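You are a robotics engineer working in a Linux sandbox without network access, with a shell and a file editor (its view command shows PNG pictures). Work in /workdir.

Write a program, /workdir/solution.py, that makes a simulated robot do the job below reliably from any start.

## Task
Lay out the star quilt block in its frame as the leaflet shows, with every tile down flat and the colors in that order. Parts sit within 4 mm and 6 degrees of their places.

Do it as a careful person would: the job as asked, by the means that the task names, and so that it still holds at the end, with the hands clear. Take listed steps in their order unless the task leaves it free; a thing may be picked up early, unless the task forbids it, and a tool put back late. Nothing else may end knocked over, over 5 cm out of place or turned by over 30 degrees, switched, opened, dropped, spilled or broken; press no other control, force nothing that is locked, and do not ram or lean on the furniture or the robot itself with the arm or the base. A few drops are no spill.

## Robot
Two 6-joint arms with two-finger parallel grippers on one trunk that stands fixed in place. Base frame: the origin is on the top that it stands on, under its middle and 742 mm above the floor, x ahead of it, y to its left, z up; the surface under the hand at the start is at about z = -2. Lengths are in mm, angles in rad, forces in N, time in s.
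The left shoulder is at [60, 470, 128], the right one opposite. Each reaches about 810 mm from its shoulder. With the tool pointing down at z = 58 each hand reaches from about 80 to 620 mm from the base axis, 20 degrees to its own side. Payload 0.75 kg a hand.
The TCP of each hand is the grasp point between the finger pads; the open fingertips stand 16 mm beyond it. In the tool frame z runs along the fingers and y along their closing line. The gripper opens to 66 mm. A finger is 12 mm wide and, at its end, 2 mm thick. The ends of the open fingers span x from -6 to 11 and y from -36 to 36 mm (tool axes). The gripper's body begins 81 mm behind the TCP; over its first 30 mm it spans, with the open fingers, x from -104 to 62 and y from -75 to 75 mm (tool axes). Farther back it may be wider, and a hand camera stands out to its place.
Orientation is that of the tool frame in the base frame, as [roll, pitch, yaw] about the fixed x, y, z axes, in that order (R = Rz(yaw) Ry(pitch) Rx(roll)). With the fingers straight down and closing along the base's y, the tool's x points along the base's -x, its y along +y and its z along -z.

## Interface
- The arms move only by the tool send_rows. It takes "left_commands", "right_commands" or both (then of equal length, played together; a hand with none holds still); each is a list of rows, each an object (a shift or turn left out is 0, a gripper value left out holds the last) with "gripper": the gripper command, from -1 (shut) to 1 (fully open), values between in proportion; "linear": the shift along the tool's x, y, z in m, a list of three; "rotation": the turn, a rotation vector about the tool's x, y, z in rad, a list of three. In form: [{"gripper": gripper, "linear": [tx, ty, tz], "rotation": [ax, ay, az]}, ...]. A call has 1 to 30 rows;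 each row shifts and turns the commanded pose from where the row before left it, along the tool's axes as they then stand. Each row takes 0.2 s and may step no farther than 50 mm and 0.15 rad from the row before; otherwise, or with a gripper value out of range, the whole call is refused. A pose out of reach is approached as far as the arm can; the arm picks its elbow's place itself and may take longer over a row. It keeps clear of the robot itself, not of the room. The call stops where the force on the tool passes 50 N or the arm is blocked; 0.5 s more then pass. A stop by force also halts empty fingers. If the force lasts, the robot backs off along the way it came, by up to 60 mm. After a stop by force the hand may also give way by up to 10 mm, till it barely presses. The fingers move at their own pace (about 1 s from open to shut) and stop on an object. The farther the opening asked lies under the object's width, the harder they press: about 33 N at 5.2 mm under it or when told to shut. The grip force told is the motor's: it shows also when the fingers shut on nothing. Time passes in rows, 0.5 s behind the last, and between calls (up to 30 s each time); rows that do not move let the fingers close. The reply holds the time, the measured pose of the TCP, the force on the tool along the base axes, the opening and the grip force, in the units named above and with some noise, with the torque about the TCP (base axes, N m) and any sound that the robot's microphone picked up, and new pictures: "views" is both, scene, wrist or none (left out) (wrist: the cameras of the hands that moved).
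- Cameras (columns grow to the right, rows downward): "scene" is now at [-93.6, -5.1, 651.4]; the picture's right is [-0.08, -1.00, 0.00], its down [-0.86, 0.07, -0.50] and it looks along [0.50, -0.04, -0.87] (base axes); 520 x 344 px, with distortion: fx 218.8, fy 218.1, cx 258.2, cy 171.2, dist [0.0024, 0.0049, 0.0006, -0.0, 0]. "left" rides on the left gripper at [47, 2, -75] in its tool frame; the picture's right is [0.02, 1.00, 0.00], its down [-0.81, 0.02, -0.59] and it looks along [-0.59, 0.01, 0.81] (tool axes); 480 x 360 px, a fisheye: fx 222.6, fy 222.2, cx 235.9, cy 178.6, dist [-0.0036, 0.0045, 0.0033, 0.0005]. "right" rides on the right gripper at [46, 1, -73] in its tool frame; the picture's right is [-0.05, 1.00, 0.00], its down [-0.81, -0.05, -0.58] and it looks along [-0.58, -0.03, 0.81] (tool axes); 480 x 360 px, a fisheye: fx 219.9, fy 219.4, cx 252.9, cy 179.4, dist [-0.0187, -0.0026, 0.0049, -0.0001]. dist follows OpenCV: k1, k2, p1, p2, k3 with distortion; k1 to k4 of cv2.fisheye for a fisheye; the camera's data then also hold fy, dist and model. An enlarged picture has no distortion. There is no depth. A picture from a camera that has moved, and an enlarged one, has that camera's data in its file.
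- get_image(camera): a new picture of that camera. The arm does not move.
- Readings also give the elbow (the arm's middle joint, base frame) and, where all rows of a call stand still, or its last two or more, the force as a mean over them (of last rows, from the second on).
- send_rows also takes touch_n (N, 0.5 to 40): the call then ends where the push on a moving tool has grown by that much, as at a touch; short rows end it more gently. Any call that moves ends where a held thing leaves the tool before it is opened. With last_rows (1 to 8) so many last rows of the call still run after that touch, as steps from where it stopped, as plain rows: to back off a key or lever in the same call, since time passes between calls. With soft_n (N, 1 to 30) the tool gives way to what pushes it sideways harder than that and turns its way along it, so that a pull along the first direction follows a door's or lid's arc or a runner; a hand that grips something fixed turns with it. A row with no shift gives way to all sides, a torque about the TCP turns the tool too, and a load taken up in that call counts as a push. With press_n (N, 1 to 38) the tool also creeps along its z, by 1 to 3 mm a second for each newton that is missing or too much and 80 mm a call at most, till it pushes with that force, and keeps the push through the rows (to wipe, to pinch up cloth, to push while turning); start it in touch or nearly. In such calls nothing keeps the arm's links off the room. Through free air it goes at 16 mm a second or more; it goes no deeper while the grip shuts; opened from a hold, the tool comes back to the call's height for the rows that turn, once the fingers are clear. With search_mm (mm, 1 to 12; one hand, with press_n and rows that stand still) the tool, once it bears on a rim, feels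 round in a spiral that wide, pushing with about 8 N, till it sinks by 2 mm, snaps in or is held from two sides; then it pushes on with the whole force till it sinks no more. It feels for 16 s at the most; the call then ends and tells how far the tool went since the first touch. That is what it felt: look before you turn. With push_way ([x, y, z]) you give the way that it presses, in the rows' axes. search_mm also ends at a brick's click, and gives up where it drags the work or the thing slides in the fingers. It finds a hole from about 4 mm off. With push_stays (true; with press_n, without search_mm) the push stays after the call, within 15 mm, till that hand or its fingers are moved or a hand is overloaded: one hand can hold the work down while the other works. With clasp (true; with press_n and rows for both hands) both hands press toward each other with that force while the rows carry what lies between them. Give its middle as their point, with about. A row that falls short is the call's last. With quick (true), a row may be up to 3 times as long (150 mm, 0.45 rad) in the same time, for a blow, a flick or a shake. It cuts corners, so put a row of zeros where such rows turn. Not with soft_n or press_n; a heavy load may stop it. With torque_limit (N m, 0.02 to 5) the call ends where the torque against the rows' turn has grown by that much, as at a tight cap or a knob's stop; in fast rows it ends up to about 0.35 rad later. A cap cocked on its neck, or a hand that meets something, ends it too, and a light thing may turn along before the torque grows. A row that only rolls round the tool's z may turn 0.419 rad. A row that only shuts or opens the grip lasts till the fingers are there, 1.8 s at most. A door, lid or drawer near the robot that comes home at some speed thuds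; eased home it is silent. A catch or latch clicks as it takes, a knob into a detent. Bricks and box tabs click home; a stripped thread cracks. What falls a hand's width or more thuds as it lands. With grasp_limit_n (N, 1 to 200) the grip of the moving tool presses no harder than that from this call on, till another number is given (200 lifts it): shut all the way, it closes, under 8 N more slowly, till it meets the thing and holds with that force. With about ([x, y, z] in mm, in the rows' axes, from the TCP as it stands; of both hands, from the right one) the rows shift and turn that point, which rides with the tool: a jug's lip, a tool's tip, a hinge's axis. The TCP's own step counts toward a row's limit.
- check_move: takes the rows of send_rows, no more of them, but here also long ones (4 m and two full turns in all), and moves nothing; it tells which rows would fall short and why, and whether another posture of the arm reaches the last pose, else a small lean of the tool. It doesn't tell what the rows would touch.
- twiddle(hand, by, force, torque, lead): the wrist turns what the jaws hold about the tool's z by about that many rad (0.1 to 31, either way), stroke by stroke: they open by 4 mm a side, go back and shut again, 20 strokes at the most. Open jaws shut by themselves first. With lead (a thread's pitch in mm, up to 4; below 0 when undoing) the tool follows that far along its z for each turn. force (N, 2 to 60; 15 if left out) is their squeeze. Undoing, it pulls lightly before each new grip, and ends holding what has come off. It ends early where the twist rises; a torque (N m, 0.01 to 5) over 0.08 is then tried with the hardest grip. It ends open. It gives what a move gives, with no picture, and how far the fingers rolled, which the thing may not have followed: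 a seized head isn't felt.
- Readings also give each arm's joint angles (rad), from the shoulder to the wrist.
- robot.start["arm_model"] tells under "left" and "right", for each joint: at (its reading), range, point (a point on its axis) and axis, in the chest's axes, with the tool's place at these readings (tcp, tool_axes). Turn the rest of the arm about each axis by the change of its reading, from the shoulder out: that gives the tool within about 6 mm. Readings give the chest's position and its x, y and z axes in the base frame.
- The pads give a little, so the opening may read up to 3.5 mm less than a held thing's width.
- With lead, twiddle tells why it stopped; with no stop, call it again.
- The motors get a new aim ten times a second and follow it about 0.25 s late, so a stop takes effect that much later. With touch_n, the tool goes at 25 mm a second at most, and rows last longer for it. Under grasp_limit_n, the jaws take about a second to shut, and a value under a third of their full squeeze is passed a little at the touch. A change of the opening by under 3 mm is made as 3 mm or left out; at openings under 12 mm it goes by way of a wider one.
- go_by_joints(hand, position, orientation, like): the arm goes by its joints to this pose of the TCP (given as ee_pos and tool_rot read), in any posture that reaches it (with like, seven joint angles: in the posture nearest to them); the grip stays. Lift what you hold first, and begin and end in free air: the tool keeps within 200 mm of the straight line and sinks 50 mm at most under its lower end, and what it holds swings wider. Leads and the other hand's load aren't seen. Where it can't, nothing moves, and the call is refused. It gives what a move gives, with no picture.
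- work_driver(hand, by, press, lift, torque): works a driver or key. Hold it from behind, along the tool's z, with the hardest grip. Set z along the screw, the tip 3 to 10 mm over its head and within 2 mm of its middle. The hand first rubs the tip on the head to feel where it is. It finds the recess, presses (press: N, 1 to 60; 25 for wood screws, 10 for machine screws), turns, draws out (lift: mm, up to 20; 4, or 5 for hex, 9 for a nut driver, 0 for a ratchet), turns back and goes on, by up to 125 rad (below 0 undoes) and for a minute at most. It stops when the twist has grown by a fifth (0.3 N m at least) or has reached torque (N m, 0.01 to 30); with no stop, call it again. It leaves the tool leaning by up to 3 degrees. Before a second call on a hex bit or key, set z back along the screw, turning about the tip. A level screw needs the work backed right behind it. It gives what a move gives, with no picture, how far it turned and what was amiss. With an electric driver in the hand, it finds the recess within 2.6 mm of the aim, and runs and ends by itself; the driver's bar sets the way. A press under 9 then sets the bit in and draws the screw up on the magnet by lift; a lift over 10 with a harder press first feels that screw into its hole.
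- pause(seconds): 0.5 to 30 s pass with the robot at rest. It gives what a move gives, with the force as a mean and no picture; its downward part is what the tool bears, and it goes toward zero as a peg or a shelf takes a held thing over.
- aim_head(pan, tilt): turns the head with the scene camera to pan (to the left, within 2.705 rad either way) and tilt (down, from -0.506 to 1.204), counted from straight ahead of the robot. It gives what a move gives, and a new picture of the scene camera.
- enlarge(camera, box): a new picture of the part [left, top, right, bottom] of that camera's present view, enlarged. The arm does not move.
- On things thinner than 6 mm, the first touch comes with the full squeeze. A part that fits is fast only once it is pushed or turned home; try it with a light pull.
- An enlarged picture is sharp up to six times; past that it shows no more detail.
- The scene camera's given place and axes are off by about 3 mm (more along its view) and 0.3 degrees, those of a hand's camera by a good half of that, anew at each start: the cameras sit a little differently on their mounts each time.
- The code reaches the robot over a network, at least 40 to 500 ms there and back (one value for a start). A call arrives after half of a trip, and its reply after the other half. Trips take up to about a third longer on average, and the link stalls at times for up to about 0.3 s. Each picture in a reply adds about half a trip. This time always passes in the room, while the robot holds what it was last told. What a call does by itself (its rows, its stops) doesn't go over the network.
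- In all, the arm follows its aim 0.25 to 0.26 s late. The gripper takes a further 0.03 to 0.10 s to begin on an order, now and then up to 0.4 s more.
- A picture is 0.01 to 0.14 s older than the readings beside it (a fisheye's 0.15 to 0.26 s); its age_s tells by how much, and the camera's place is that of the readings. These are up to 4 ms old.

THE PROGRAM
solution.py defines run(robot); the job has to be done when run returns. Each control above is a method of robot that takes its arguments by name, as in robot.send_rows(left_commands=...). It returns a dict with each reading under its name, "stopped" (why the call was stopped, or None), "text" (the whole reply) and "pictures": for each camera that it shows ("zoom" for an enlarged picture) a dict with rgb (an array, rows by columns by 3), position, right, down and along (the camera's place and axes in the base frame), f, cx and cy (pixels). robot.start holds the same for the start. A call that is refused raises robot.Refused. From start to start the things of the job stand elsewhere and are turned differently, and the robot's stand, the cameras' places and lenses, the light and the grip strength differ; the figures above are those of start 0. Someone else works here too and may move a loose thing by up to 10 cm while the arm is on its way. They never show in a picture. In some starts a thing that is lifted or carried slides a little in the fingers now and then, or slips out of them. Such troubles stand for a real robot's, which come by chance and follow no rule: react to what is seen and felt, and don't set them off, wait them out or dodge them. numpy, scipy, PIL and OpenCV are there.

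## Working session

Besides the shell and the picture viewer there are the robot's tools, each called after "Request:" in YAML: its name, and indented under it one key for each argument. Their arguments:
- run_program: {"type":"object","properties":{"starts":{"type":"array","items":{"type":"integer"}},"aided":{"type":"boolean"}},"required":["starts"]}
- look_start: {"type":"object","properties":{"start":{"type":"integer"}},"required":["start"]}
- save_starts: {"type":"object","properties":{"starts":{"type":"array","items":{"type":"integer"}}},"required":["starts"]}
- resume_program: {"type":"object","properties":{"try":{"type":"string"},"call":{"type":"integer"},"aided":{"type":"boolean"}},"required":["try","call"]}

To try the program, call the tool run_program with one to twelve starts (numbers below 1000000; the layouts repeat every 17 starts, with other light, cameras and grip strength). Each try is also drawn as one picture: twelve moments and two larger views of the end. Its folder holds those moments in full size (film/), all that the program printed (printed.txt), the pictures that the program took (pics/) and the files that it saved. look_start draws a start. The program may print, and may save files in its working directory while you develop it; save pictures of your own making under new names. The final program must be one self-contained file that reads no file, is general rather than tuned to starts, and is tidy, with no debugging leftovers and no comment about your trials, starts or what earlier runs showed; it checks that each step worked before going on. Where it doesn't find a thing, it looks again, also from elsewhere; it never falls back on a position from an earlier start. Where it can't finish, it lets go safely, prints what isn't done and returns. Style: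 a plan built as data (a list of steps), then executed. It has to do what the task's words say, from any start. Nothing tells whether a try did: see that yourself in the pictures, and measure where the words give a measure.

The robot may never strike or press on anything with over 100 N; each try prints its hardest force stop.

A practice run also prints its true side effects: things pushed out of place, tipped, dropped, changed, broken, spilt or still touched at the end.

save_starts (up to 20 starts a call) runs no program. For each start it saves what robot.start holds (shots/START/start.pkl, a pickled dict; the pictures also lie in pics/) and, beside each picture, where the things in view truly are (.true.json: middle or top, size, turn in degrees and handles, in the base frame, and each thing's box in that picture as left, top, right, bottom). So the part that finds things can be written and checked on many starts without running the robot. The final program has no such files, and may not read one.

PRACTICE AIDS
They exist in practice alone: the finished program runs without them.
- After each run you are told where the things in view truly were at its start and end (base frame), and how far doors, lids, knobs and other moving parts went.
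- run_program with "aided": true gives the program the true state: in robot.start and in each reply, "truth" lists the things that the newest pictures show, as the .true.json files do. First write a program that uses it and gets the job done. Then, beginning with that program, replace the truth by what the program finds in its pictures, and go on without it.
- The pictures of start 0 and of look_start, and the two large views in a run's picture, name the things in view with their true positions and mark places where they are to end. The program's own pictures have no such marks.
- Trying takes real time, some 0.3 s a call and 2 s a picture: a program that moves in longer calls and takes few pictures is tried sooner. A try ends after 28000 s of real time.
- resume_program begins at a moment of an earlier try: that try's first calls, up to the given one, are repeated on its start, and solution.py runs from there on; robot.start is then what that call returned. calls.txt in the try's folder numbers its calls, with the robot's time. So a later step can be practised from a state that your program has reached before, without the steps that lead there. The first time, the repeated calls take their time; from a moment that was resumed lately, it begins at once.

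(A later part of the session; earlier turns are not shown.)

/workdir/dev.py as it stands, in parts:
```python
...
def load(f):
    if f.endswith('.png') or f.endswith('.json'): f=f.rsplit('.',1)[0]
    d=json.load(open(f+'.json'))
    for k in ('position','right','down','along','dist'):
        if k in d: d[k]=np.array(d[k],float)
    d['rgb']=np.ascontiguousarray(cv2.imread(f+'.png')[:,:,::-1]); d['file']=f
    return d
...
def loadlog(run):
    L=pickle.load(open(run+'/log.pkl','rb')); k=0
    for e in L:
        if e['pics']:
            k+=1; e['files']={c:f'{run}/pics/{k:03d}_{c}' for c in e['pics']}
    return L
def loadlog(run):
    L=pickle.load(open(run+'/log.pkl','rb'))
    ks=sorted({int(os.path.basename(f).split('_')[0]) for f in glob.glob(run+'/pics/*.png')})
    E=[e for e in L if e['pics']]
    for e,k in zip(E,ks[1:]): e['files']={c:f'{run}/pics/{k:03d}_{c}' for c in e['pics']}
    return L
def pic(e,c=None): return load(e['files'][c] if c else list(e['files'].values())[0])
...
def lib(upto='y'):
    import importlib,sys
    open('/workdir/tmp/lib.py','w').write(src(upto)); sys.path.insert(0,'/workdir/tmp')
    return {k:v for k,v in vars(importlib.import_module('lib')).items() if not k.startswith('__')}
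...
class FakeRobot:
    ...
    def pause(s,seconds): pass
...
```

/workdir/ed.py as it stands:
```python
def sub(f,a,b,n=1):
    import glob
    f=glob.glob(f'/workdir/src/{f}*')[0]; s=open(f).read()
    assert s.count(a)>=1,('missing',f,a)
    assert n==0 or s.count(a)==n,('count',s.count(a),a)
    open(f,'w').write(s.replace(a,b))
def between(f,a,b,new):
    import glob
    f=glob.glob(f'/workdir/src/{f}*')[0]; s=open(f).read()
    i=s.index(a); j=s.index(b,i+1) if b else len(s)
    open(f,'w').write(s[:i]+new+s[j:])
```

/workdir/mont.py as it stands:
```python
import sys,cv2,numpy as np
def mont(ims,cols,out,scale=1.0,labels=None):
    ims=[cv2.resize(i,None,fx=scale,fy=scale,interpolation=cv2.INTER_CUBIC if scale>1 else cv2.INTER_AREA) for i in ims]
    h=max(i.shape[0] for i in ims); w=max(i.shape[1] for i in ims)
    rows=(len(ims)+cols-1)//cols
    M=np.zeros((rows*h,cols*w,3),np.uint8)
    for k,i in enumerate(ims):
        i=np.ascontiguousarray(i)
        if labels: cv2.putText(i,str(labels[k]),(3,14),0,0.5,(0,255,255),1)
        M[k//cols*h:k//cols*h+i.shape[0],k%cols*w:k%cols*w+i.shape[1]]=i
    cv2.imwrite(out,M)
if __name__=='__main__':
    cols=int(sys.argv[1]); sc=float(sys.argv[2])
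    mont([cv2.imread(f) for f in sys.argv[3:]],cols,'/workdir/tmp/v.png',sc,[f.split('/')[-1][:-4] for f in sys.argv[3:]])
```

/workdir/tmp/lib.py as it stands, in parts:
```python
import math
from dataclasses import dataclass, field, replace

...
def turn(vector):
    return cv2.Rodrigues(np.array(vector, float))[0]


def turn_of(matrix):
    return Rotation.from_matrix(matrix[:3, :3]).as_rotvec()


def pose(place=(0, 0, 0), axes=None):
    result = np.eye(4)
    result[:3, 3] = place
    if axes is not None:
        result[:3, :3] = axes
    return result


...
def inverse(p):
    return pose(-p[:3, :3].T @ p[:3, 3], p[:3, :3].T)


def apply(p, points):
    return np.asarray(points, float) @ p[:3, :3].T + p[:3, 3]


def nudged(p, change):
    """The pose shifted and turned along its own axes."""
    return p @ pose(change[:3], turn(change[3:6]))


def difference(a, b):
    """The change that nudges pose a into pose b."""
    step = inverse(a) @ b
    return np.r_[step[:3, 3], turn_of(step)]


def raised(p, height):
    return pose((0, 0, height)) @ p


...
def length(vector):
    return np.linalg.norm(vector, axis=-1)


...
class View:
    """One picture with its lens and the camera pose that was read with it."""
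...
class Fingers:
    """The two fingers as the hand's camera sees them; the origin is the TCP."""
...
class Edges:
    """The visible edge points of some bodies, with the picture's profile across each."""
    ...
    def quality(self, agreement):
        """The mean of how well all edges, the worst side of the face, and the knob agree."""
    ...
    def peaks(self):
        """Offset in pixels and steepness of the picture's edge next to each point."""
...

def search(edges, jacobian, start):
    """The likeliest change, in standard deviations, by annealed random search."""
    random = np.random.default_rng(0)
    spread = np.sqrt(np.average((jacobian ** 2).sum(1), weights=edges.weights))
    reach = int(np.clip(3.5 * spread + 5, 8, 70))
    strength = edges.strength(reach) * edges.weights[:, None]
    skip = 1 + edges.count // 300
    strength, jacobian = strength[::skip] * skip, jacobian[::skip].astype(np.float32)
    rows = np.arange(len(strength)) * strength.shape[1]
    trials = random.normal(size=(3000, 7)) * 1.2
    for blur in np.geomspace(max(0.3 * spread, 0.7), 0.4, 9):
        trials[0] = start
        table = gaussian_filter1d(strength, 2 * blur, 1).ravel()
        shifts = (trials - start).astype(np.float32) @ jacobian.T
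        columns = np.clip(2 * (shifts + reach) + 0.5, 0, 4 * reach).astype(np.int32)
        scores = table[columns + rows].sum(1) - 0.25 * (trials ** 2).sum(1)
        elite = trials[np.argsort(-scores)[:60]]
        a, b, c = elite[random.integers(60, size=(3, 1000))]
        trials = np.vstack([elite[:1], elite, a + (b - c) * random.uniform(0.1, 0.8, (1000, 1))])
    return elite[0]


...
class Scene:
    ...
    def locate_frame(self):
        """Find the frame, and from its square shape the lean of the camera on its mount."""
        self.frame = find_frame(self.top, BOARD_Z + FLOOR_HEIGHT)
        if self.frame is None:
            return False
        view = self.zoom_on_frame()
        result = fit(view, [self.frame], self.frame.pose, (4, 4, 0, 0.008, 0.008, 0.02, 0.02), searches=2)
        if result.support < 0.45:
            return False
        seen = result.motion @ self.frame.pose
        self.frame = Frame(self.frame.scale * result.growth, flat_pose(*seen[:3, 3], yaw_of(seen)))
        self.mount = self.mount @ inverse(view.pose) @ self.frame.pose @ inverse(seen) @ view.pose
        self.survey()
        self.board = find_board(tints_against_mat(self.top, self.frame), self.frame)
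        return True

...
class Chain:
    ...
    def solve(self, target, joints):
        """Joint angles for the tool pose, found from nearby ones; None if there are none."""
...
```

```bash
cd /workdir && export OMP_NUM_THREADS=1; cat > e1.py <<'E'
from ed import *
between('c','def search(',None,'''def search(edges, jacobian, start, seed):
    """The likeliest change, in standard deviations, by annealed random search."""
    random = np.random.default_rng(seed)
    spread = np.sqrt(np.average((jacobian ** 2).sum(1), weights=edges.weights))
    reach = int(np.clip(3.5 * spread + 5, 8, 70))
    skip = 1 + edges.count // 300
    strength = (edges.strength(reach) * edges.weights[:, None])[::skip] * skip
    jacobian = jacobian[::skip].astype(np.float32)
    rows = np.arange(len(strength)) * strength.shape[1]

    def ranked(changes, blur):
        table = gaussian_filter1d(strength, 2 * blur, 1).ravel()
        shifts = (changes - start).astype(np.float32) @ jacobian.T
        columns = np.clip(2 * (shifts + reach) + 0.5, 0, 4 * reach).astype(np.int32)
        return changes[np.argsort(0.25 * (changes ** 2).sum(1) - table[columns + rows].sum(1))]

    trials = random.normal(size=(3000, 7)) * 1.2
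    for width in np.geomspace(max(0.3 * spread, 0.7), 0.4, 9):
        elite = ranked(np.vstack([start, trials]), width)[:60]
        a, b, c = elite[random.integers(60, size=(3, 1000))]
        trials = np.vstack([elite, a + (b - c) * random.uniform(0.1, 0.8, (1000, 1))])
    best = trials[0]
    for way in np.linalg.svd(jacobian, full_matrices=False)[2][2:]:
        best = ranked(best + np.linspace(-3, 3, 121)[:, None] * way, 0.4)[0]
    return best


@dataclass
class Fit:
    """The outcome of fit; change and doubt hold shift, turn and growth along the anchor's axes."""
    motion: np.ndarray
    change: np.ndarray
    doubt: np.ndarray
    support: float = 0.0
    quality: float = 0.0
    count: float = 0.0


def fit(view, bodies, anchor, spread, others=(), searches=1, seed=0):
    """Move the bodies as one, about anchor, till their edges lie on those of the picture.

    spread holds the expected shifts, turns and growth along the anchor's axes, or their covariance.
    """
    root = np.diag(spread) if np.ndim(spread) == 1 else np.linalg.cholesky(spread)
    root = np.pad(root, (0, 7 - len(root)))
    state = np.zeros(7)
    result = nothing = Fit(np.eye(4), np.zeros(7), root @ root.T)
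    for stage in range(searches + 3):
        moved = [replace(b, pose=result.motion @ b.pose, scale=b.scale * (1 + result.change[6])) for b in bodies]
        edges = Edges(view, moved, moved + list(others))
        if edges.count < 12:
            return nothing
        jacobian = edges.jacobian(pose((result.motion @ anchor)[:3, 3], anchor[:3, :3])) @ root
        normal, agreement = np.eye(7), np.zeros(edges.count)
        if stage < searches:
            state = search(edges, jacobian, state, seed)
        else:
            offsets, slopes = edges.peaks()
            clear = slopes ** 2 / (slopes ** 2 + 0.04 ** 2)
            step = np.zeros(7)
            for width in (1.2, 0.8, 0.6, 0.5):
                weights = 2 * edges.weights * clear / (1 + ((offsets - jacobian @ step) / width) ** 2) ** 2
                normal = jacobian.T @ (jacobian * weights[:, None]) + np.eye(7)
                step = np.linalg.solve(normal, jacobian.T @ (weights * offsets) - state)
            state = state + step
            agreement = clear / (1 + ((offsets - jacobian @ step) / 0.9) ** 4)
        count = agreement @ edges.weights
        result = Fit(nudged(anchor, root @ state) @ inverse(anchor), root @ state,
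                     root @ np.linalg.solve(normal, root.T),
                     count / edges.weights.sum(), edges.quality(agreement), count)
    return result
''')
sub('d','self.frame.scale * result.growth','self.frame.scale * (1 + result.change[6])')
sub('a','dataclass, field, replace','dataclass, replace')
E
python3 e1.py
cat > src/e_arm.py <<'E'


# ---------------------------------------------------------------- the arms' geometry

WAIST, SHOULDER, ELBOW, ROLL, PITCH, SPIN = range(6)
DOWN = np.diag([-1.0, 1.0, -1.0])
FLANGE = np.array([(0, 0, 1), (0, 1, 0), (-1, 0, 0)], float)


def about(axis, angles):
    """Rotations by the angles about the x, y or z axis (0, 1 or 2)."""
    i, j = (axis + 1) % 3, (axis + 2) % 3
    result = np.zeros(np.shape(angles) + (3, 3))
    result[..., axis, axis] = 1
    result[..., i, i] = result[..., j, j] = np.cos(angles)
    result[..., j, i], result[..., i, j] = np.sin(angles), -np.sin(angles)
    return result


class Chain:
    """The kinematics of one arm as its motors read it. At angles of zero it points straight ahead."""

    def __init__(self, start, side):
        model = start["arm_model"][side]
        chest = pose(start["chest position"], np.transpose(start["chest axes"]))
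        tool = chest @ pose(model["tcp"], np.transpose(model["tool_axes"]))
        points = np.vstack([apply(chest, model["point"])[[1, 3, 5]], tool[:3, 3]])
        self.shoulder, self.links = points[0], length(np.diff(points, axis=0))
        used = [0, 1, 3, 4, 5, 6]
        offset = (self.joints(tool) - np.array(model["at"])[used]) * (0, 1, 1, 0, 1, 0)
        self.low, self.high = np.array(model["range"])[used].T + offset

    def tool(self, joints):
        upper = about(2, joints[WAIST]) @ about(1, joints[SHOULDER])
        fore = upper @ about(1, joints[ELBOW])
        hand = fore @ about(0, joints[ROLL]) @ about(1, joints[PITCH]) @ about(0, joints[SPIN])
        return pose(self.shoulder + self.links @ [upper[:, 0], fore[:, 0], hand[:, 0]], hand @ FLANGE)

    def joints(self, tools):
        """Joint angles for one or many tool poses; out of reach, the elbow comes out straight."""
        upper, fore, hand = self.links
        wrist = tools[..., :3, 3] - hand * tools[..., :3, 2] - self.shoulder
        waist = np.arctan2(wrist[..., 1], wrist[..., 0])
        elbow = np.arccos(np.clip((length(wrist) ** 2 - upper ** 2 - fore ** 2) / (2 * upper * fore), -1, 1))
        shoulder = -(np.arctan2(wrist[..., 2], length(wrist[..., :2]))
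                     + np.arctan2(fore * np.sin(elbow), upper + fore * np.cos(elbow)))
        rest = about(1, -shoulder - elbow) @ about(2, -waist) @ tools[..., :3, :3] @ FLANGE.T
        return np.stack([waist, shoulder, elbow, np.arctan2(rest[..., 1, 0], -rest[..., 2, 0]),
                         np.arccos(np.clip(rest[..., 0, 0], -1, 1)),
                         np.arctan2(rest[..., 0, 1], rest[..., 0, 2])], -1)
E
cat > t13.py <<'E'
from dev import *
globals().update(lib())
import lib as B
np.set_printoptions(precision=2,suppress=True,linewidth=190)
st=pickle.load(open('shots/11/start.pkl','rb'))
S=pickle.load(open('tmp/scene11.pkl','rb'))
L=loadlog('runs/005_start11')
C={h:Chain(st,h) for h in ('left','right')}
for h in C: print(C[h].links,C[h].shoulder,C[h].low,C[h].high)
out=[]; corr=np.eye(4)
for e in L:
    if not e['pics'] or e['pics'][0] not in C or 9<e['n']<66: continue
    h=e['pics'][0]; v=View(pic(e)); T=tool(e,h)
    q=C[h].joints(T); assert abs(C[h].tool(q)-T).max()<1e-6
    mount=inverse(T)@v.pose
    best=None
    for c in (corr,np.eye(4)):
        W=T@c; v.pose=W@mount
        r=fit(v,[S.frame]+S.tiles,W,(5,5,5,.04,.04,.04),[Fingers(e[h+'_opening'],W)],2)
        W=inverse(r.motion)@W; v.pose=W@mount
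        r=fit(v,[S.frame]+S.tiles,W,(5,5,5,.02,.02,.02),[Fingers(e[h+'_opening'],W)],0)
        W=inverse(r.motion)@W
        if best is None or r.count>best[0].count: best=r,W
    r,W=best
    if r.support>.5: corr=inverse(T)@W
    out.append(dict(e,h=h,W=W,T=T,q=q,sup=r.support,mount=mount,doubt=r.doubt[:6,:6]))
pickle.dump(out,open('tmp/w11.pkl','wb'))
E
python3 t13.py
cat > t18.py <<'E'
from dev import *
globals().update(lib())
st=pickle.load(open('shots/11/start.pkl','rb')); O=pickle.load(open('tmp/w11.pkl','rb'))
for h in ('left','right'):
    C=Chain(st,h); E=[e for e in O if e['h']==h]
    v=View(st['pictures'][h]); T=tool(st,h); r=fit(v,[Fingers(66,T)],T,[2,2,2,.003,.003,.003]); print(h,'finger mount',-r.change[:3],r.support)
    def model(x,q):
        q=q+x[7:13]+np.array([0,x[13]*np.cos(q[1])+x[14]*np.cos(q[1]+q[2]),x[15]*np.cos(q[1]+q[2]),0,0,0])
        T=nudged(np.eye(4),x[:6])@nudged(C.tool(q),x[16:22]); T[:3,3]+=x[6]*(T[:3,3]-(-94,0,651)); return T
    sd=np.r_[10,10,10,[.01]*3,.012,[.03]*6,[.02]*3,2,2,2,[.004]*3]
    W=[np.linalg.inv(np.linalg.cholesky(e['doubt']*2+np.diag([.3,.3,.3,.0015,.0015,.0015])**2)) for e in E]
    f=lambda x:np.r_[x,np.hstack([w@difference(model(x*sd,e['q']),e['W']) for e,w in zip(E,W)])]
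    x=least_squares(f,np.zeros(22),loss='soft_l1').x*sd
    print(x[:3],np.degrees(x[3:6]),x[6]*100,np.degrees(x[7:16]),x[16:19],np.degrees(x[19:]))
    for e in E: d=difference(model(x,e['q']),e['W']); print(e['n'],'%.2f'%e['sup'],d[:3],np.degrees(d[3:]))
E
python3 t18.py
```

```text
[305.84 300.04 199.75] [ 60.39 469.78 128.  ] [-3.05 -3.19 -0.16 -3.05 -1.83 -3.05] [ 3.05 -0.15  2.91  3.05  2.2   3.05]
[305.92 300.04 199.75] [  60.01 -470.22  128.  ] [-3.05 -3.19 -0.16 -3.05 -1.83 -3.05] [ 3.05 -0.15  2.91  3.05  2.2   3.05]
left finger mount [1.87 0.31 0.69] 0.9794195239902715
[-3.81 -2.22  6.32] [ 0.07 -0.21  0.21] 1.0035554228417864 [ 1.14  0.57  0.4  -3.2  -0.36  0.78 -0.21 -0.26  0.17] [ 2.74  0.61 -0.93] [ 0.14 -0.05  0.01]
5 0.92 [1.1  1.72 0.14] [-0.26  0.22 -0.03]
6 0.93 [ 0.26 -0.33 -6.6 ] [ 0.02 -0.05  0.06]
7 0.93 [ 0.08 -0.02  0.3 ] [-0.02 -0.02  0.01]
9 0.93 [ 0.09 -0.05  0.27] [-0.03 -0.02  0.  ]
67 0.93 [ 0.12  0.05 -0.11] [ 0.01 -0.02 -0.05]
68 0.95 [-0.11  0.09  0.22] [ 0.04  0.02 -0.04]
69 0.86 [-0.07 -0.04  0.29] [-0.08 -0.02  0.05]
70 0.91 [-0.12  0.02  0.04] [0.03 0.01 0.13]
71 0.93 [ 0.   -0.58 -5.2 ] [-0.17  0.11 -0.03]
72 0.92 [-0.21  0.08 -6.4 ] [-0.16 -0.26  0.38]
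73 0.96 [-0.35  0.05  0.61] [-0.01  0.06 -0.05]
74 0.91 [-0.07 -0.    0.15] [0.12 0.07 0.12]
75 0.92 [0.25 0.05 0.13] [ 0.06  0.05 -0.11]
76 0.94 [-0.38 -0.1  -0.06] [ 0.04  0.05 -0.04]
77 0.88 [ 0.29 -0.34  0.24] [-0.19 -0.13  0.06]
78 0.80 [ 0.83 -0.05  0.1 ] [-0.17 -0.52 -0.04]
79 0.77 [0.89 3.87 0.08] [-0.2  -0.66 -0.4 ]
80 0.87 [ 0.1  -0.52  0.34] [-0.16 -0.03  0.06]
81 0.85 [ 0.02  0.6  -0.42] [ 0.13  0.09 -0.06]
82 0.84 [-0.15 -0.08 -0.39] [0.07 0.06 0.03]
83 0.82 [ 0.01 -0.    0.09] [ 0.05 -0.04  0.07]
84 0.85 [0.1  0.48 1.64] [ 0.15 -0.18 -0.02]
85 0.84 [-0.68  0.48 -0.36] [0.02 0.17 0.09]
86 0.89 [-0.24 -0.47 -1.01] [-0.15 -0.03  0.17]
87 0.89 [-0.29  0.99  0.83] [ 0.08 -0.06  0.08]
88 0.94 [-0.81  0.55  0.34] [0.19 0.33 0.11]
right finger mount [ 2.28 -1.24 -2.17] 0.9536520931438289
[-5.06 -6.47  9.52] [-0.04  0.45 -0.21] 0.9715590544414473 [-0.49 -0.45 -0.22  2.74 -0.62 -3.04 -0.2   0.37  0.06] [ 3.56 -0.76  0.1 ] [-0.05  0.1  -0.03]
91 0.93 [ 0.03 -0.44  0.3 ] [-0.03 -0.07 -0.03]
92 0.92 [ 0.05 -0.15 -0.07] [-0.01 -0.07  0.03]
93 0.89 [ 0.11 -0.07  0.02] [ 0.04 -0.01 -0.1 ]
94 0.92 [-0.14 -0.76  0.19] [-0.15  0.12  0.04]
95 0.89 [ 0.42 -0.08  0.01] [ 0.06 -0.04 -0.13]
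96 0.92 [-0.19 -0.32  0.01] [-0.03 -0.05 -0.02]
97 0.89 [-0.09 -0.1   0.01] [-0.02  0.03  0.04]
98 0.89 [ 0.    0.55 -0.03] [0.15 0.   0.13]
99 0.91 [ 0.23 -0.07  0.07] [ 0.02 -0.08 -0.02]
100 0.85 [-0.26 -0.43  0.18] [-0.13  0.22 -0.05]
101 0.86 [ 0.13  2.59 -3.53] [-0.44  0.04  0.04]
102 0.80 [-0.36  0.09 -0.28] [0.05 0.06 0.1 ]
103 0.88 [-0.05  0.52 -0.1 ] [0.06 0.04 0.  ]
104 0.86 [ 0.78  0.38 -0.45] [ 0.02 -0.01  0.02]
105 0.83 [ 0.01 -0.08 -0.38] [-0.06  0.1  -0.01]
106 0.83 [ 0.12 -0.33 -0.11] [-0.1  -0.01 -0.02]
107 0.81 [ 0.05  0.03 -0.8 ] [-0.15  0.16 -0.06]
108 0.82 [-0.24  0.09  0.4 ] [-0.05  0.   -0.05]
109 0.87 [-0.05  0.52  0.  ] [ 0.16 -0.07  0.04]
110 0.85 [ 0.94 -1.78  0.98] [-0.08 -0.13 -0.27]
111 0.68 [ 0.7   0.14 -1.25] [ 0.19 -0.16  0.02]
```

```bash
cd /workdir && export OMP_NUM_THREADS=1; cat >> src/e_arm.py <<'E'

    def jacobian(self, joints):
        """Shift of the fingertips and turn of the tool, in the base frame, per turn of each joint."""
        tips = [nudged(self.tool(joints + step), (0, 0, FINGER_END, 0, 0, 0)) for step in 1e-4 * np.eye(7, 6, -1)]
        return np.column_stack([offset_between(tips[0], tip) / 1e-4 for tip in tips[1:]])


class Calibration:
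    """A Kalman filter for where the tool truly is in the scene's map, given the joint readings."""

    MAP, SCALE, ZEROS, SAG, MOUNT, LOCAL = np.s_[:6, 6, 7:13, 13:16, 16:22, 22:28]
    SPREAD = np.r_[5, 5, 5, [0.007] * 3, 0.012, 0.015, 0.015, 0.02, 0.045, 0.045, 0.045, [0.008] * 3,
                   [0.8] * 3, [0.004] * 3, [0.5] * 3, [0.003] * 3]
    READING_NOISE = np.r_[[0.25] * 3, [0.001] * 3]

    def __init__(self, chain, head, mount_error):
        self.chain, self.head = chain, np.array(head)
        self.state = np.zeros(len(self.SPREAD))
        self.state[self.MOUNT] = mount_error
        self.doubt = np.diag(self.SPREAD ** 2)
        self.last_joints = np.zeros(6)

    @property
    def scale(self):
        return 1 + self.state[self.SCALE]

    def bends(self, joints, state):
        a, b, c = state[self.SAG]
        upper, fore = np.cos(joints[..., 1:2]), np.cos(joints[..., 1:2] + joints[..., 2:3])
        return state[self.ZEROS] + upper * (0, a, 0, 0, 0, 0) + fore * (0, b, c, 0, 0, 0)

    def tool(self, joints, state=None):
        state = self.state if state is None else state
        tool = nudged(self.chain.tool(joints + self.bends(joints, state)), state[self.MOUNT] + state[self.LOCAL])
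        tool = nudged(np.eye(4), state[self.MAP]) @ tool
        tool[:3, 3] += state[self.SCALE] * (tool[:3, 3] - self.head)
        return tool

    def joints(self, tools):
        tools = np.array(tools)
        tools[..., :3, 3] = self.head + (tools[..., :3, 3] - self.head) / self.scale
        hand = nudged(np.eye(4), self.state[self.MOUNT] + self.state[self.LOCAL])
        bent = self.chain.joints(inverse(nudged(np.eye(4), self.state[self.MAP])) @ tools @ inverse(hand))
        return bent - self.bends(bent - self.bends(bent, self.state), self.state)

    def expect(self, joints):
        """Move on to these joints; give the tool pose's change per state and its covariance."""
        kept = np.ones(len(self.state))
        kept[self.LOCAL] = math.exp(-0.05 - length(joints - self.last_joints))
        self.state, self.last_joints = self.state * kept, joints
        self.doubt = self.doubt * np.outer(kept, kept) + np.diag((1 - kept ** 2) * self.SPREAD ** 2)
        tool = self.tool(joints)
        slopes = np.column_stack([difference(tool, self.tool(joints, self.state + step)) / 1e-5
                                  for step in 1e-5 * np.eye(len(self.state))])
        return slopes, slopes @ self.doubt @ slopes.T + np.diag(self.READING_NOISE ** 2)

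    def learn(self, slopes, expected, change, remaining):
        """Take in that the tool was seen off by change, which narrowed its covariance to remaining."""
        gain = self.doubt @ slopes.T @ np.linalg.inv(expected)
        self.state = self.state + gain @ change
        self.doubt = self.doubt - gain @ (expected - remaining) @ gain.T
E
cat > e1.py <<'E'
from ed import *
sub('a','def raised(','''def offset_between(a, b):
    """The shift and the turn from pose a to pose b along the base axes."""
    return np.r_[b[:3, 3] - a[:3, 3], turn_of(b @ inverse(a))]


def raised(''')
E
python3 e1.py
cat > src/f_motion.py <<'E'


# ---------------------------------------------------------------- moving the arms

class Trouble(Exception):
    """A step went wrong in a way that calls for a new look at the scene."""


FULL_OPENING = 66.0


class Arm:
    """One arm: it tracks the commanded pose and works its joints through their friction."""

    # How far from its aim each joint tends to come to rest after a small move.
    SCATTER = np.radians((0.05, 0.1, 0.15, 0.05, 0.06, 0.07))

    def __init__(self, robot, side):
        self.robot, self.side = robot, side
        self.chain = Chain(robot.start, side)
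        self.read(robot.start)
        view = View(robot.start["pictures"][side])
        self.mount = inverse(self.reading) @ view.pose
        fingers = fit(view, [Fingers(FULL_OPENING, self.reading)], self.reading, (2, 2, 2, 0.003, 0.003, 0.003))
        self.calibration = Calibration(self.chain, robot.start["pictures"]["scene"]["position"],
                                       -fingers.change[:6] * (fingers.support > 0.6))
        self.aim = None
        # Per joint: the way it last moved, how far the aim led it then, and the slack on turning back.
        self.way, self.lead = np.ones(6), np.zeros(6)
        self.slack = np.radians((0.3, 0.6, 0.4, 0.15, 0.2, 0.5))
        self.stalls = np.zeros(6)

    def read(self, reply):
        axes = Rotation.from_euler("xyz", reply[f"{self.side}_tool_rot"]).as_matrix()
        self.reading = pose(reply[f"{self.side}_ee_pos"], axes)
        self.joints = self.chain.joints(self.reading)
        self.opening = reply[f"{self.side}_opening"]

    @property
    def tool(self):
        """Where the tool truly is."""
        return self.calibration.tool(self.joints)

    def reset_aim(self):
        """Make the commanded pose a known one: the present reading."""
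        like = self.robot.pause(seconds=0.5)[f"{self.side}_joint angles"]
        angles = Rotation.from_matrix(self.reading[:3, :3]).as_euler("xyz")
        aim = self.joints
        self.read(self.robot.go_by_joints(hand=self.side, position=self.reading[:3, 3].tolist(),
                                          orientation=angles.tolist(), like=list(like)))
        self.aim = aim

    def send(self, rows, **options):
        reply = self.robot.send_rows(**{f"{self.side}_commands": rows}, **options)
        self.read(reply)
        if reply["stopped"] or "out of reach" in reply["text"]:
            self.aim = None
            raise Trouble(f"the {self.side} arm stopped: {reply['stopped'] or 'out of reach'}")
        return reply

    def follow(self, path, rest=0):
        """Lead the aim through these joint angles, one row each, and rest for some rows."""
        tools = [self.chain.tool(joints) for joints in [self.aim, *path] + [path[-1]] * rest]
        steps = [difference(a, b) for a, b in zip(tools, tools[1:])]
        rows = [{"linear": (s[:3] / 1000).tolist(), "rotation": s[3:].tolist()} for s in steps]
        before = self.joints if len(path) < 4 else path[-4] - (path[-1] - self.joints) * 0
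        for first in range(0, len(rows), 30):
            self.send(rows[first:first + 30])
        self.aim = path[-1]
        travel = self.joints - before if len(path) < 4 else path[-1] - path[-4]
        moved = abs(travel) > 0.001
        self.way = np.where(moved, np.sign(travel), self.way)
        self.lead = np.where(moved, self.aim - self.joints, self.lead)
        return moved

    def best_turns(self, goal, tolerance):
        """Joint turns toward the goal that leave at rest each joint whose move isn't worth its scatter."""
        jacobian = self.chain.jacobian(goal) / np.array(tolerance)[:, None]
        error = jacobian @ (goal - self.joints)
        risks = (jacobian ** 2).sum(0) * self.SCATTER ** 2
        best, least = np.zeros(6), np.inf
        for code in range(1, 64):
            chosen = (code >> np.arange(6)) & 1
            turns = np.linalg.lstsq(jacobian * chosen, error, rcond=None)[0] * chosen
            cost = ((error - jacobian @ turns) ** 2).sum() + risks @ (chosen * np.where(turns * self.way < 0, 2, 1))
            if cost < least:
                best, least = turns, cost
        return best

    def nudge(self, target, tolerance):
        """One small move toward the target, with the aim set ahead by what friction will take."""
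        turns = self.best_turns(self.calibration.joints(target), tolerance)
        way, old_way, old_lead = np.sign(turns), self.way, self.lead
        lead = old_lead + way * self.slack * (way != old_way)
        lead = way * np.maximum(way * lead, way * (self.aim - self.joints) + self.stalls * self.SCATTER)
        aim = np.where(way == 0, self.aim, self.joints + turns + lead)
        q0 = self.joints  # trace
        moved = self.follow([(self.aim + aim) / 2, aim])
        trace("nudge", np.degrees(turns), np.degrees(self.joints - q0), np.degrees(self.aim - self.joints), offset_between(target, self.tool) * (1, 1, 1, 57, 57, 57))
        self.stalls = np.where(moved | (way == 0), 0, np.minimum(self.stalls + 1, 3))
        reversed_ = moved & (way == self.way) & (way != old_way)
        self.slack = np.where(reversed_, 0.6 * self.slack + 0.4 * np.maximum(way * (self.lead - old_lead), 0), self.slack)

    def settle(self, target, tolerance, tries=8):
        """Nudge the tool to the target; tell whether it got within the tolerance."""
        for left in range(tries, -1, -1):
            tips = [nudged(p, (0, 0, FINGER_END, 0, 0, 0)) for p in (self.tool, target)]
            if (abs(offset_between(*tips)) < tolerance).all():
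                return True
            if left:
                self.nudge(target, tolerance)
        return False
E
cat > build.py <<'E'
import sys,re,glob
def build(extra=None,final=False,upto='y'):
    import os
    s=''.join(open(f).read() for f in sorted(glob.glob('/workdir/src/?_*.py')) if os.path.basename(f)[0]<=upto)
    if final: s=''.join(l for l in s.splitlines(True) if not re.match(r'\s*(trace|snap)\(',l) and '# trace' not in l)
    else: s+=open('/workdir/src/tracing.py').read()
    if extra: s+=open(extra).read()
    open('/workdir/solution.py','w').write(s); compile(s,'solution.py','exec')
if __name__=='__main__':
    a=sys.argv[1:]; build(next((x for x in a if x.endswith('.py')),None),'final' in a)
E
cat > src/tracing.py <<'E'


np.set_printoptions(precision=2, suppress=True, linewidth=200, floatmode="fixed", sign=" ")
def trace(*a):
    print(*[("%.2f" % x) if isinstance(x, float) else x for x in a])
E
cat > p1.py <<'E'
def run(robot):
    rnd=np.random.default_rng(0)
    A={h:Arm(robot,h) for h in ('left','right')}
    def go(a,T):
        g=a.calibration.joints(T); n=int(max(abs(g-a.aim).max()/.06,1))+3
        a.follow([a.aim+(g-a.aim)*s for s in (1-np.cos(np.linspace(0,np.pi,n+1)[1:]))/2],1)
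        trace('go',np.degrees(a.joints),np.degrees(a.aim-a.joints),offset_between(T,a.tool))
    for h,sg in (('left',1),('right',-1)):
        a=A[h]; a.reset_aim(); trace('reset',np.degrees(a.aim-a.joints)); a.follow([a.aim]); trace('still',np.degrees(a.aim-a.joints))
        go(a,pose((330,470*sg,280),DOWN))
    for h,sg in (('left',1),('right',-1)):
        a=A[h]
        for p,yaw,lean in (((380,0,110),2.,.45),((300,100*sg,110),1,0),((280,350*sg,110),0,.2)):
            T=pose(p,turn((0,0,yaw*sg))@DOWN@turn((0,lean,0)))
            go(a,T); T=raised(T,-20); go(a,T)
            for d in ((0,0,0),(1.5,-1,-3),(-1,0,0)):
                T=pose(d)@T; trace('settle',a.settle(T,(.35,.35,1.5,.02,.02,.004)))
        go(a,pose((330,470*sg,280),DOWN))
E
python3 build.py p1.py
```

```text
(no output)
```

Request:
run_program:
  starts: [11]

```text
start 11: the program ran to its end; ended at 162 s after 114 calls; force stops 0; side effects: none; picture: runs/006_start11/film.png
truly, at the start (base frame, mm): diamond tile middle [303.0, -239.0, 20.0], turned 101.0 degrees; diamond tile middle [122.0, 127.0, 10.0], turned 147.0 degrees; diamond tile middle [478.0, 193.0, 20.0], turned -117.0 degrees; diamond tile middle [90.0, -172.0, 10.0], turned 82.0 degrees; diamond tile middle [317.0, 182.0, 20.0], turned -63.0 degrees; diamond tile middle [472.0, -257.0, 20.0], turned -141.0 degrees; diamond tile middle [418.0, 166.0, 20.0], turned 92.0 degrees; diamond tile middle [396.0, -244.0, 20.0], turned -141.0 degrees; triangle tile middle [291.0, 286.0, 20.0], turned 17.0 degrees; triangle tile middle [416.0, 408.0, 13.0], turned 24.0 degrees; triangle tile middle [325.0, -416.0, 20.0], turned 150.0 degrees; triangle tile middle [405.0, -479.0, 15.0], turned 84.0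 degrees; square tile middle [220.0, 322.0, 19.0], turned -97.0 degrees; square tile middle [556.0, 357.0, 16.0], turned -179.0 degrees; square tile middle [276.0, -448.0, 20.0], turned -79.0 degrees; square tile middle [490.0, -443.0, 20.0], turned -111.0 degrees
truly, at the end (base frame, mm): diamond tile middle [303.0, -239.0, 20.0], turned 101.0 degrees; diamond tile middle [122.0, 127.0, 10.0], turned 147.0 degrees; diamond tile middle [478.0, 193.0, 20.0], turned -117.0 degrees; diamond tile middle [90.0, -172.0, 10.0], turned 82.0 degrees; diamond tile middle [317.0, 182.0, 20.0], turned -63.0 degrees; diamond tile middle [472.0, -257.0, 20.0], turned -141.0 degrees; diamond tile middle [418.0, 166.0, 20.0], turned 92.0 degrees; diamond tile middle [396.0, -244.0, 20.0], turned -141.0 degrees; triangle tile middle [291.0, 286.0, 20.0], turned 17.0 degrees; triangle tile middle [416.0, 408.0, 13.0], turned 24.0 degrees; triangle tile middle [325.0, -416.0, 20.0], turned 150.0 degrees; triangle tile middle [405.0, -479.0, 15.0], turned 84.0 degrees; square tile middle [220.0, 322.0, 19.0], turned -97.0 degrees; square tile middle [556.0, 357.0, 16.0], turned -179.0 degrees; square tile middle [276.0, -448.0, 20.0], turned -79.0 degrees; square tile middle [490.0, -443.0, 20.0], turned -111.0 degrees
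5  0.16  0.01 -0.12  0.07]
nudge [ 0.00  0.00  0.00  0.00 -0.08  0.00] [ 0.00  0.02  0.03 -0.00 -0.05  0.00] [ 0.05 -0.36 -0.64  0.04 -0.16 -0.14] [-0.39 -0.15 -0.14  0.01 -0.12  0.07]
nudge [ 0.00  0.00  0.00  0.00 -0.08  0.00] [ 0.02  0.25 -0.10  0.02  0.17 -0.10] [ 0.03 -0.60 -0.54  0.03 -0.47 -0.04] [-0.68 -0.24 -1.53 -0.24  0.07  0.18]
settle False
go [ 25.27 -85.76 112.25   4.81  74.87  23.57] [-0.32 -0.91  0.12  0.13 -0.16 -0.38] [-0.67  0.78 -3.38 -0.01  0.01  0.00]
go [ 25.04 -84.64 114.58   4.99  70.78  22.96] [-0.09 -0.11  0.04  0.06 -0.21 -0.14] [-0.60 -0.03 -0.21 -0.00  0.00 -0.00]
nudge [ 0.00  0.00  0.00  0.00 -0.18  0.00] [-0.01  0.05  0.01  0.00 -0.06 -0.01] [-0.08 -0.16  0.03  0.06 -0.32 -0.13] [-0.50 -0.03 -0.51 -0.19  0.23 -0.01]
nudge [ 0.00  0.00  0.00  0.00 -0.15  0.00] [ 0.00  0.00  0.00  0.00  0.00  0.00] [-0.08 -0.16  0.03  0.06 -0.48 -0.13] [-0.50 -0.03 -0.51 -0.19  0.23 -0.01]
nudge [ 0.00  0.00  0.00  0.00 -0.15  0.00] [ 0.03 -0.03  0.05  0.07 -0.42 -0.12] [-0.11 -0.13 -0.02 -0.01 -0.27 -0.01] [ 0.39  0.75 -0.82  0.05 -0.11  0.07]
nudge [-0.12  0.00  0.00  0.00  0.20  0.00] [-0.24  0.01  0.01 -0.05 -0.00 -0.22] [-0.20 -0.14 -0.04  0.03 -0.04  0.21] [ 0.89 -0.35 -0.92  0.05 -0.11  0.07]
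nudge [ 0.00  0.00  0.00  0.19  0.20  0.00] [-0.05  0.10 -0.01 -0.00  0.16  0.12] [-0.15 -0.24 -0.02  0.22  0.05  0.08] [ 0.49 -0.74 -1.21 -0.07  0.12 -0.09]
nudge [ 0.00 -0.25 -0.00  0.24  0.10 -0.20] [-0.03 -0.55  0.05  0.24  0.33 -0.07] [-0.12 -1.12 -0.07  0.27 -0.18 -0.34] [-0.71 -0.55  1.28  0.22  0.06 -0.14]
nudge [ 0.00  0.25 -0.00  0.00 -0.30 -0.17] [ 0.10  0.13 -0.08  0.04 -0.25 -0.04] [-0.21  0.06  0.01  0.23 -0.36 -0.47] [ 0.18  0.45  0.87  0.33 -0.11 -0.05]
nudge [ 0.00  0.30  0.00 -0.12  0.00  0.00] [-0.01  0.52  0.01 -0.11 -0.05 -0.31] [-0.20 -0.16 -0.00  0.01 -0.31 -0.16] [ 0.11 -0.05 -1.51  0.10  0.29  0.29]
settle False
nudge [ 0.00  0.25  0.00 -0.41 -0.34  0.48] [-0.12  0.20  0.01 -0.19 -0.33  0.04] [-0.08 -0.11 -0.02 -0.22 -0.38  0.63] [-0.10  0.25  0.28 -0.02  0.12  0.20]
settle True
nudge [ 0.00  0.00  0.00  0.00  0.24  0.22] [-0.03  0.06  0.08 -0.36  0.07  0.99] [-0.05 -0.17 -0.09  0.14 -0.06 -0.07] [ 0.69 -1.20 -0.30 -0.57  0.18 -0.61]
nudge [ 0.00 -0.00  0.00  0.43  0.00 -0.85] [-0.01  0.18 -0.00  0.46  0.08 -0.68] [-0.04 -0.34 -0.09  0.36 -0.14 -0.47] [-0.19 -0.03 -0.90 -0.18  0.58 -0.18]
settle True
go [  0.69 -93.73  87.05  -0.07  98.45   0.70] [-0.37 -0.89 -0.99  0.05  0.04 -0.39] [-0.32  1.56 -9.26 -0.00  0.03 -0.00]
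```

```bash
cd /workdir && head -42 runs/006_start11/printed.txt | sed 's/ 0\.00/ 0/g;s/-0\.00/0/g;s/0\././g'; grep -E '^(go|settle)' runs/006_start11/printed.txt | tail -28| sed 's/ 0\.00/ 0/g;s/-0\.00/0/g' | tr '\n' ';'
```

```text
reset [ 0 -.39 -.03 -.02 -.08 -.01]
still [ 0 -.39 -.03 -.02 -.08 -.01]
go [ -.58 -93.55  85.48   .08  99.28  -.36] [ .54 -1.09  .04 -.05 -.15  .38] [ 2.42 -2.38 -4.95  0  .02 0]
reset [-.01 -.31 -.18  .03 0 0]
still [0 -.51 -.12  .01 -.02 -.05]
go [  .57 -93.61  86.24  -.08  98.46   .46] [-.24 -1.01 -.18  .06  .04 -.15] [ 2.26  .96 -5.68 0  .02  0]
go [ -53.72  -5.97   67.37   -6.27   5.11 -165.36] [-.23 -.39 -1.09 -.25 -.17 -.03] [ -.95   6.26 -11.27   .03   .01   0]
go [ -53.77  -49.77   68.26   -6.80   47.26 -165.24] [-.18 -.44  .07 -.05 -.50  .35] [ .56  2.27 -4.64  .01  .01  .01]
nudge [ 0 -.39  0 -.70 -.37  .76] [ .02  .01  .39 -.62 -.99  1.10] [-.20 -1.44 -.32 -.13  .12  .01] [ .43  .56 -5.62  .06  .28 -.24]
nudge [ 0 -.51  0 -.21  0 -.19] [ .04  .03 -.03 -.16  .28 -.22] [-.24 -2.08 -.29 -.18 -.16 -.47] [-.06  1.07 -6.02  .13  .66  .01]
nudge [ 0 -.58 0 -.17 -.13  0] [ 0 -.82  .03 -.22 -.23 -.02] [-.24 -2.04 -.32 -.13 -.26 -.45] [ .25 -.13  2.31 -.80  .23  .12]
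nudge [ 0  .26  0  0  0  .14] [-.04 -.03  .14 -.22 -.06  .13] [-.20 -.74 -.46  .09 -.20  .04] [-.76 -.33  1.91 -.86  .37  .04]
nudge [ 0  .20  0  .37 -.08  0] [ 0  .09 -.09  .17  .26  .14] [-.20 -.53 -.38  .44 -.54 -.11] [-.76  .27  1.10 -.54  .35 -.16]
nudge [ 0  .14 0  .21 -.22 -.22] [ .02  .05  .12  .61 -.71 -.53] [-.22 -.44 -.50  .05 -.21 -.29] [ 1.75  .17  .71 -.71 -.24  .23]
nudge [ 0  0 0 -.49  .34  .39] [ .02  .12 -.16 -.73  .55  .42] [-.24 -.55 -.34  .06 -.32  .05] [-.26 -.13  .01 -.66  .46  .05]
nudge [ 0  0  0  .19  0  0] [ 0  .01  .04  .32  .19  .04] [-.24 -.56 -.38  .07 -.51  .01] [-.16  .97 -.71 -.29  .35 -.11]
settle False
nudge [ 0  .37  0  0 -.86  0] [-.01  .19 -.01  .17 -1.22 -.01] [-.23 -.37 -.37 -.10 -.20  .02] [ 1.14 -.63  2.33 -1.00 -.43 -.02]
nudge [ 0  .19  0 -.12  .38  0] [-.01  .17  .14  .05  .16 -.02] [-.22 -.35 -.51 -.36  .07  .04] [ .34  .37 -.49 -.61 -.19 -.05]
nudge [ 0  0  0 -.15  0  0] [ 0  0  0  0  0  0] [-.22 -.35 -.51 -.56  .07  .04] [ .34  .37 -.49 -.61 -.19 -.05]
nudge [ 0  0  0 -.15  0  0] [ .03  .18  .01 -.57  .33  .18] [-.25 -.53 -.52 -.24 -.27 -.14] [-1.36  .57 -2.70 -.48  .49 -.04]
nudge [ 0 -.22  0  .33 -.30 -.13] [-.01 -.10 0  .07 -.63 -.06] [-.23 -1.86 -.52  .13 -.07 -.57] [ .04 -.93 -.78 -1.01  .02  .05]
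nudge [ 0 -.13 0  .31  .32 -.11] [-.01 -.03  .03  .52  .32 -.22] [-.23 -1.95 -.55 -.08  .01 -.46] [ .24  .67 -1.29 -.52 -.09  .03]
nudge [ 0 -.13  0 -.18  0  0] [ .01 -.19  .08 -.74  .25 -.10] [-.24 -1.99 -.62  .28 -.24 -.36] [-1.75  .37 -.09 -.85  .60  .34]
nudge [ 0  0  0  .50 -.37  .25] [-.03  .02 -.10  .96 -.10 -.24] [-.21 -2.01 -.52 -.05 -.59  .52] [ .35  1.07  .21 -.50 -.14  .23]
settle False
nudge [ 0  0  0 -.61  0  .48] [ .02  0 -.03 -.42 -.18  .87] [-.22 -2.01 -.49 -.32 -.41  .52] [ 1.13 -.03  .82 -.74 -.30 -.37]
nudge [ 0  0  0 -.24  .28 -.36] [ 0  .06 -.15 -.23  .55  .05] [-.23 -2.08 -.34 -.34 -.50 -.13] [-.07  .36  .40 -.50  .14 -.41]
nudge [ 0  0  0  0  0 -.45] [ .01 -.20  .25 -.12 -.45 -.20] [-.24 -1.88 -.60 -.22 -.04 -.45] [ .14  .07  1.42 -.91  .07 -.12]
nudge [ 0  .16  0  0  0 -.13] [-.03 -.01  .02 -.03 -.06 -.31] [-.21 -.46 -.61 -.19  .02 -.27] [-.05 -.23  1.52 -1.03  .18  .15]
nudge [ 0  .19  0  .16  0  .11] [-.01  .25 -.15  .11  .53 -.14] [-.20 -.42 -.46 -.02 -.51  .50] [-.75  .67 -.80 -.50  .54  .16]
nudge [ 0  0  0  .12 -.29  .17] [ .03 -.02  .01  .08 -.59  .90] [-.22 -.40 -.47  .02 -.32  .31] [ .82 -.44  .22 -.76 -.26 -.57]
nudge [ 0  0  0  0  .31 -.68] [-.01  .15  .07  .06  .60 -.49] [-.21 -.55 -.54 -.03 -.55 -.19] [-.67  1.36 -2.61 -.18  .40 -.23]
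nudge [ 0 -.19 0 -.08 -.38 -.17] [0 -.03 -.09 -.31 -.54 -.04] [-.21 -2.05 -.45  .08 -.43 -.32] [ .14 -.73 -.89 -.87  .25 -.02]
settle False
go [ -56.45  -58.30   76.23   -.05   73.85 -114.24] [-.36 -1.92  .05  .04  .12  .19] [  2.13   1.60 -14.51   .03   .02   .01]
go [ -56.49  -58.23   78.51   0   7.70 -114.28] [-.33 -.82 -.02 -.01 -.11  .23] [ 1.53  2.29 -6.40  .01  .01  .01]
nudge [ 0 -.83  0 -.71 -.14  .79] [ .01 -1.23  .10 -.55 -.36  .71] [-.33 -1.75 -.12 -.22  .11  .38] [ .93 -.01  2.63 -.73  .13  .04]
nudge [ 0  .42 0 -.17  0  .09] [ .02  .17  .06 -.22 -.20  .10] [-.36 -.33 -.18 -.18  .31  .38] [ .62 -.51  1.03 -.82  .31  .04]
nudge [ 0  .13  0  0  .21  0] [-.11  .19  .03 -.03  .28 -.04] [-.24 -.39 -.21 -.15  .26  .42] [-.88 -.01 -.57 -.42  .61 -.02]
nudge [ 0  0  0  .27 -.13 -.11] [ .02  .20  .04  .20  .47 -.05] [-.27 -.59 -.25  .06 -.36 -.08] [-1.28  2.10 -2.28  .27  .85 -.02]
nudge [ 0 -.30  0  0 -.63  0] [ .03 -.20  .01  .14 -.82 -.13] [-.29 -1.96 -.25 -.09 -.18  .06] [ .93 -.01 -.78 -.50  .18  .09]
settle False;go [ -56.45  -58.30   76.23   -0.05   73.85 -114.24] [-0.36 -1.92  0.05  0.04  0.12  0.19] [  2.13   1.60 -14.51   0.03   0.02   0.01];go [ -56.49  -58.23   78.51   0   70.70 -114.28] [-0.33 -0.82 -0.02 -0.01 -0.11  0.23] [ 1.53  2.29 -6.40  0.01  0.01  0.01];settle False;settle True;settle True;go [-25.03 -86.03 112.17  -4.66  75.41 -23.52] [ 0.33 -0.99 -0.03 -0.23 -0.03  0.55] [-0.97 -0.29 -4.48  0.01  0.02  0];go [-25.03 -84.99 114.46  -4.74  71.28 -23.13] [ 0.33 -0.16 -0.04 -0.26 -0.03  0.53] [-0.77 -0.29 -0.90  0.01  0  0];settle True;settle True;settle True;go [ -0.38 -93.50  86.18   0.07  99.33  -0.58] [ 0.34 -1.14 -0.66 -0.04 -0.20  0.60] [ 0.41 -1.49 -8.73  0  0.04  0];go [ 53.64 -50.47  67.15   6.53  49.87 164.99] [ 0.22 -0.40 -1.15  0.02 -0.07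  0.33] [ -1.52  -5.80 -11.58  -0.02   0.01   0];go [ 53.63 -49.19  68.10   7.04  47.00 164.66] [ 0.23 -0.51 -0.08 -0.15 -0.38  0.17] [ 0.37 -2.53 -6.06 -0.01  0.01 0];settle False;settle True;settle True;go [ 56.45 -58.10  76.33   0.01  73.75 114.19] [ 0.28 -1.73 -0.07 -0.06 -0.14 -0.16] [  0.77  -2.37 -13.62  -0.03   0.02  -0.01];go [ 56.46 -58.10  78.50  -0.08  70.42 114.17] [ 0.27 -0.53 -0.07  0.02 -0.18 -0.13] [ 1.04 -2.31 -4.43 -0.01  0.01 -0.01];settle True;settle True;settle False;go [ 25.27 -85.76 112.25   4.81  74.87  23.57] [-0.32 -0.91  0.12  0.13 -0.16 -0.38] [-0.67  0.78 -3.38 -0.01  0.01  0];go [ 25.04 -84.64 114.58   4.99  70.78  22.96] [-0.09 -0.11  0.04  0.06 -0.21 -0.14] [-0.60 -0.03 -0.21 0  0 0];settle False;settle True;settle True;go [  0.69 -93.73  87.05  -0.07  98.45   0.70] [-0.37 -0.89 -0.99  0.05  0.04 -0.39] [-0.32  1.56 -9.26 0  0.03 0];
```

```bash
cd /workdir && cat > p1.py <<'E'
def run(robot):
    A={h:Arm(robot,h) for h in ('left','right')}
    def go(a,T):
        g=a.calibration.joints(T); n=int(max(abs(g-a.aim).max()/.06,1))+3
        a.follow([a.aim+(g-a.aim)*s for s in (1-np.cos(np.linspace(0,np.pi,n+1)[1:]))/2],1)
    for h,sg in (('left',1),('right',-1)):
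        a=A[h]; a.reset_aim(); go(a,pose((330,470*sg,280),DOWN))
    a=A['left']
    T=pose((380,0,110),turn((0,0,2))@DOWN@turn((0,.45,0))); go(a,T)
    a.follow([a.joints+np.radians((0,-1.2,-.4,0,-.2,0))],2); q0=a.joints; c0=a.aim
    for exc in (0,.4):
      for j in (PITCH,ROLL,SPIN):
        out=[]; oth=[]
        for s in [1]*10+[-1]*14+[1]*4:
            g=a.aim+np.eye(6)[j]*s*np.radians(.1)
            a.follow([g+np.radians((0,exc,0,0,0,0)),g]); out.append(np.degrees([(a.aim-c0)[j],(a.joints-q0)[j]])); oth.append(np.degrees(a.joints-q0))
        print(exc,j,' '.join('%d:%d'%(round(c*100),round(q*100)) for c,q in out),np.ptp(oth,axis=0))
    print(robot.pause(seconds=.5)['text'])
E
python3 build.py p1.py
```

```text
(no output)
```

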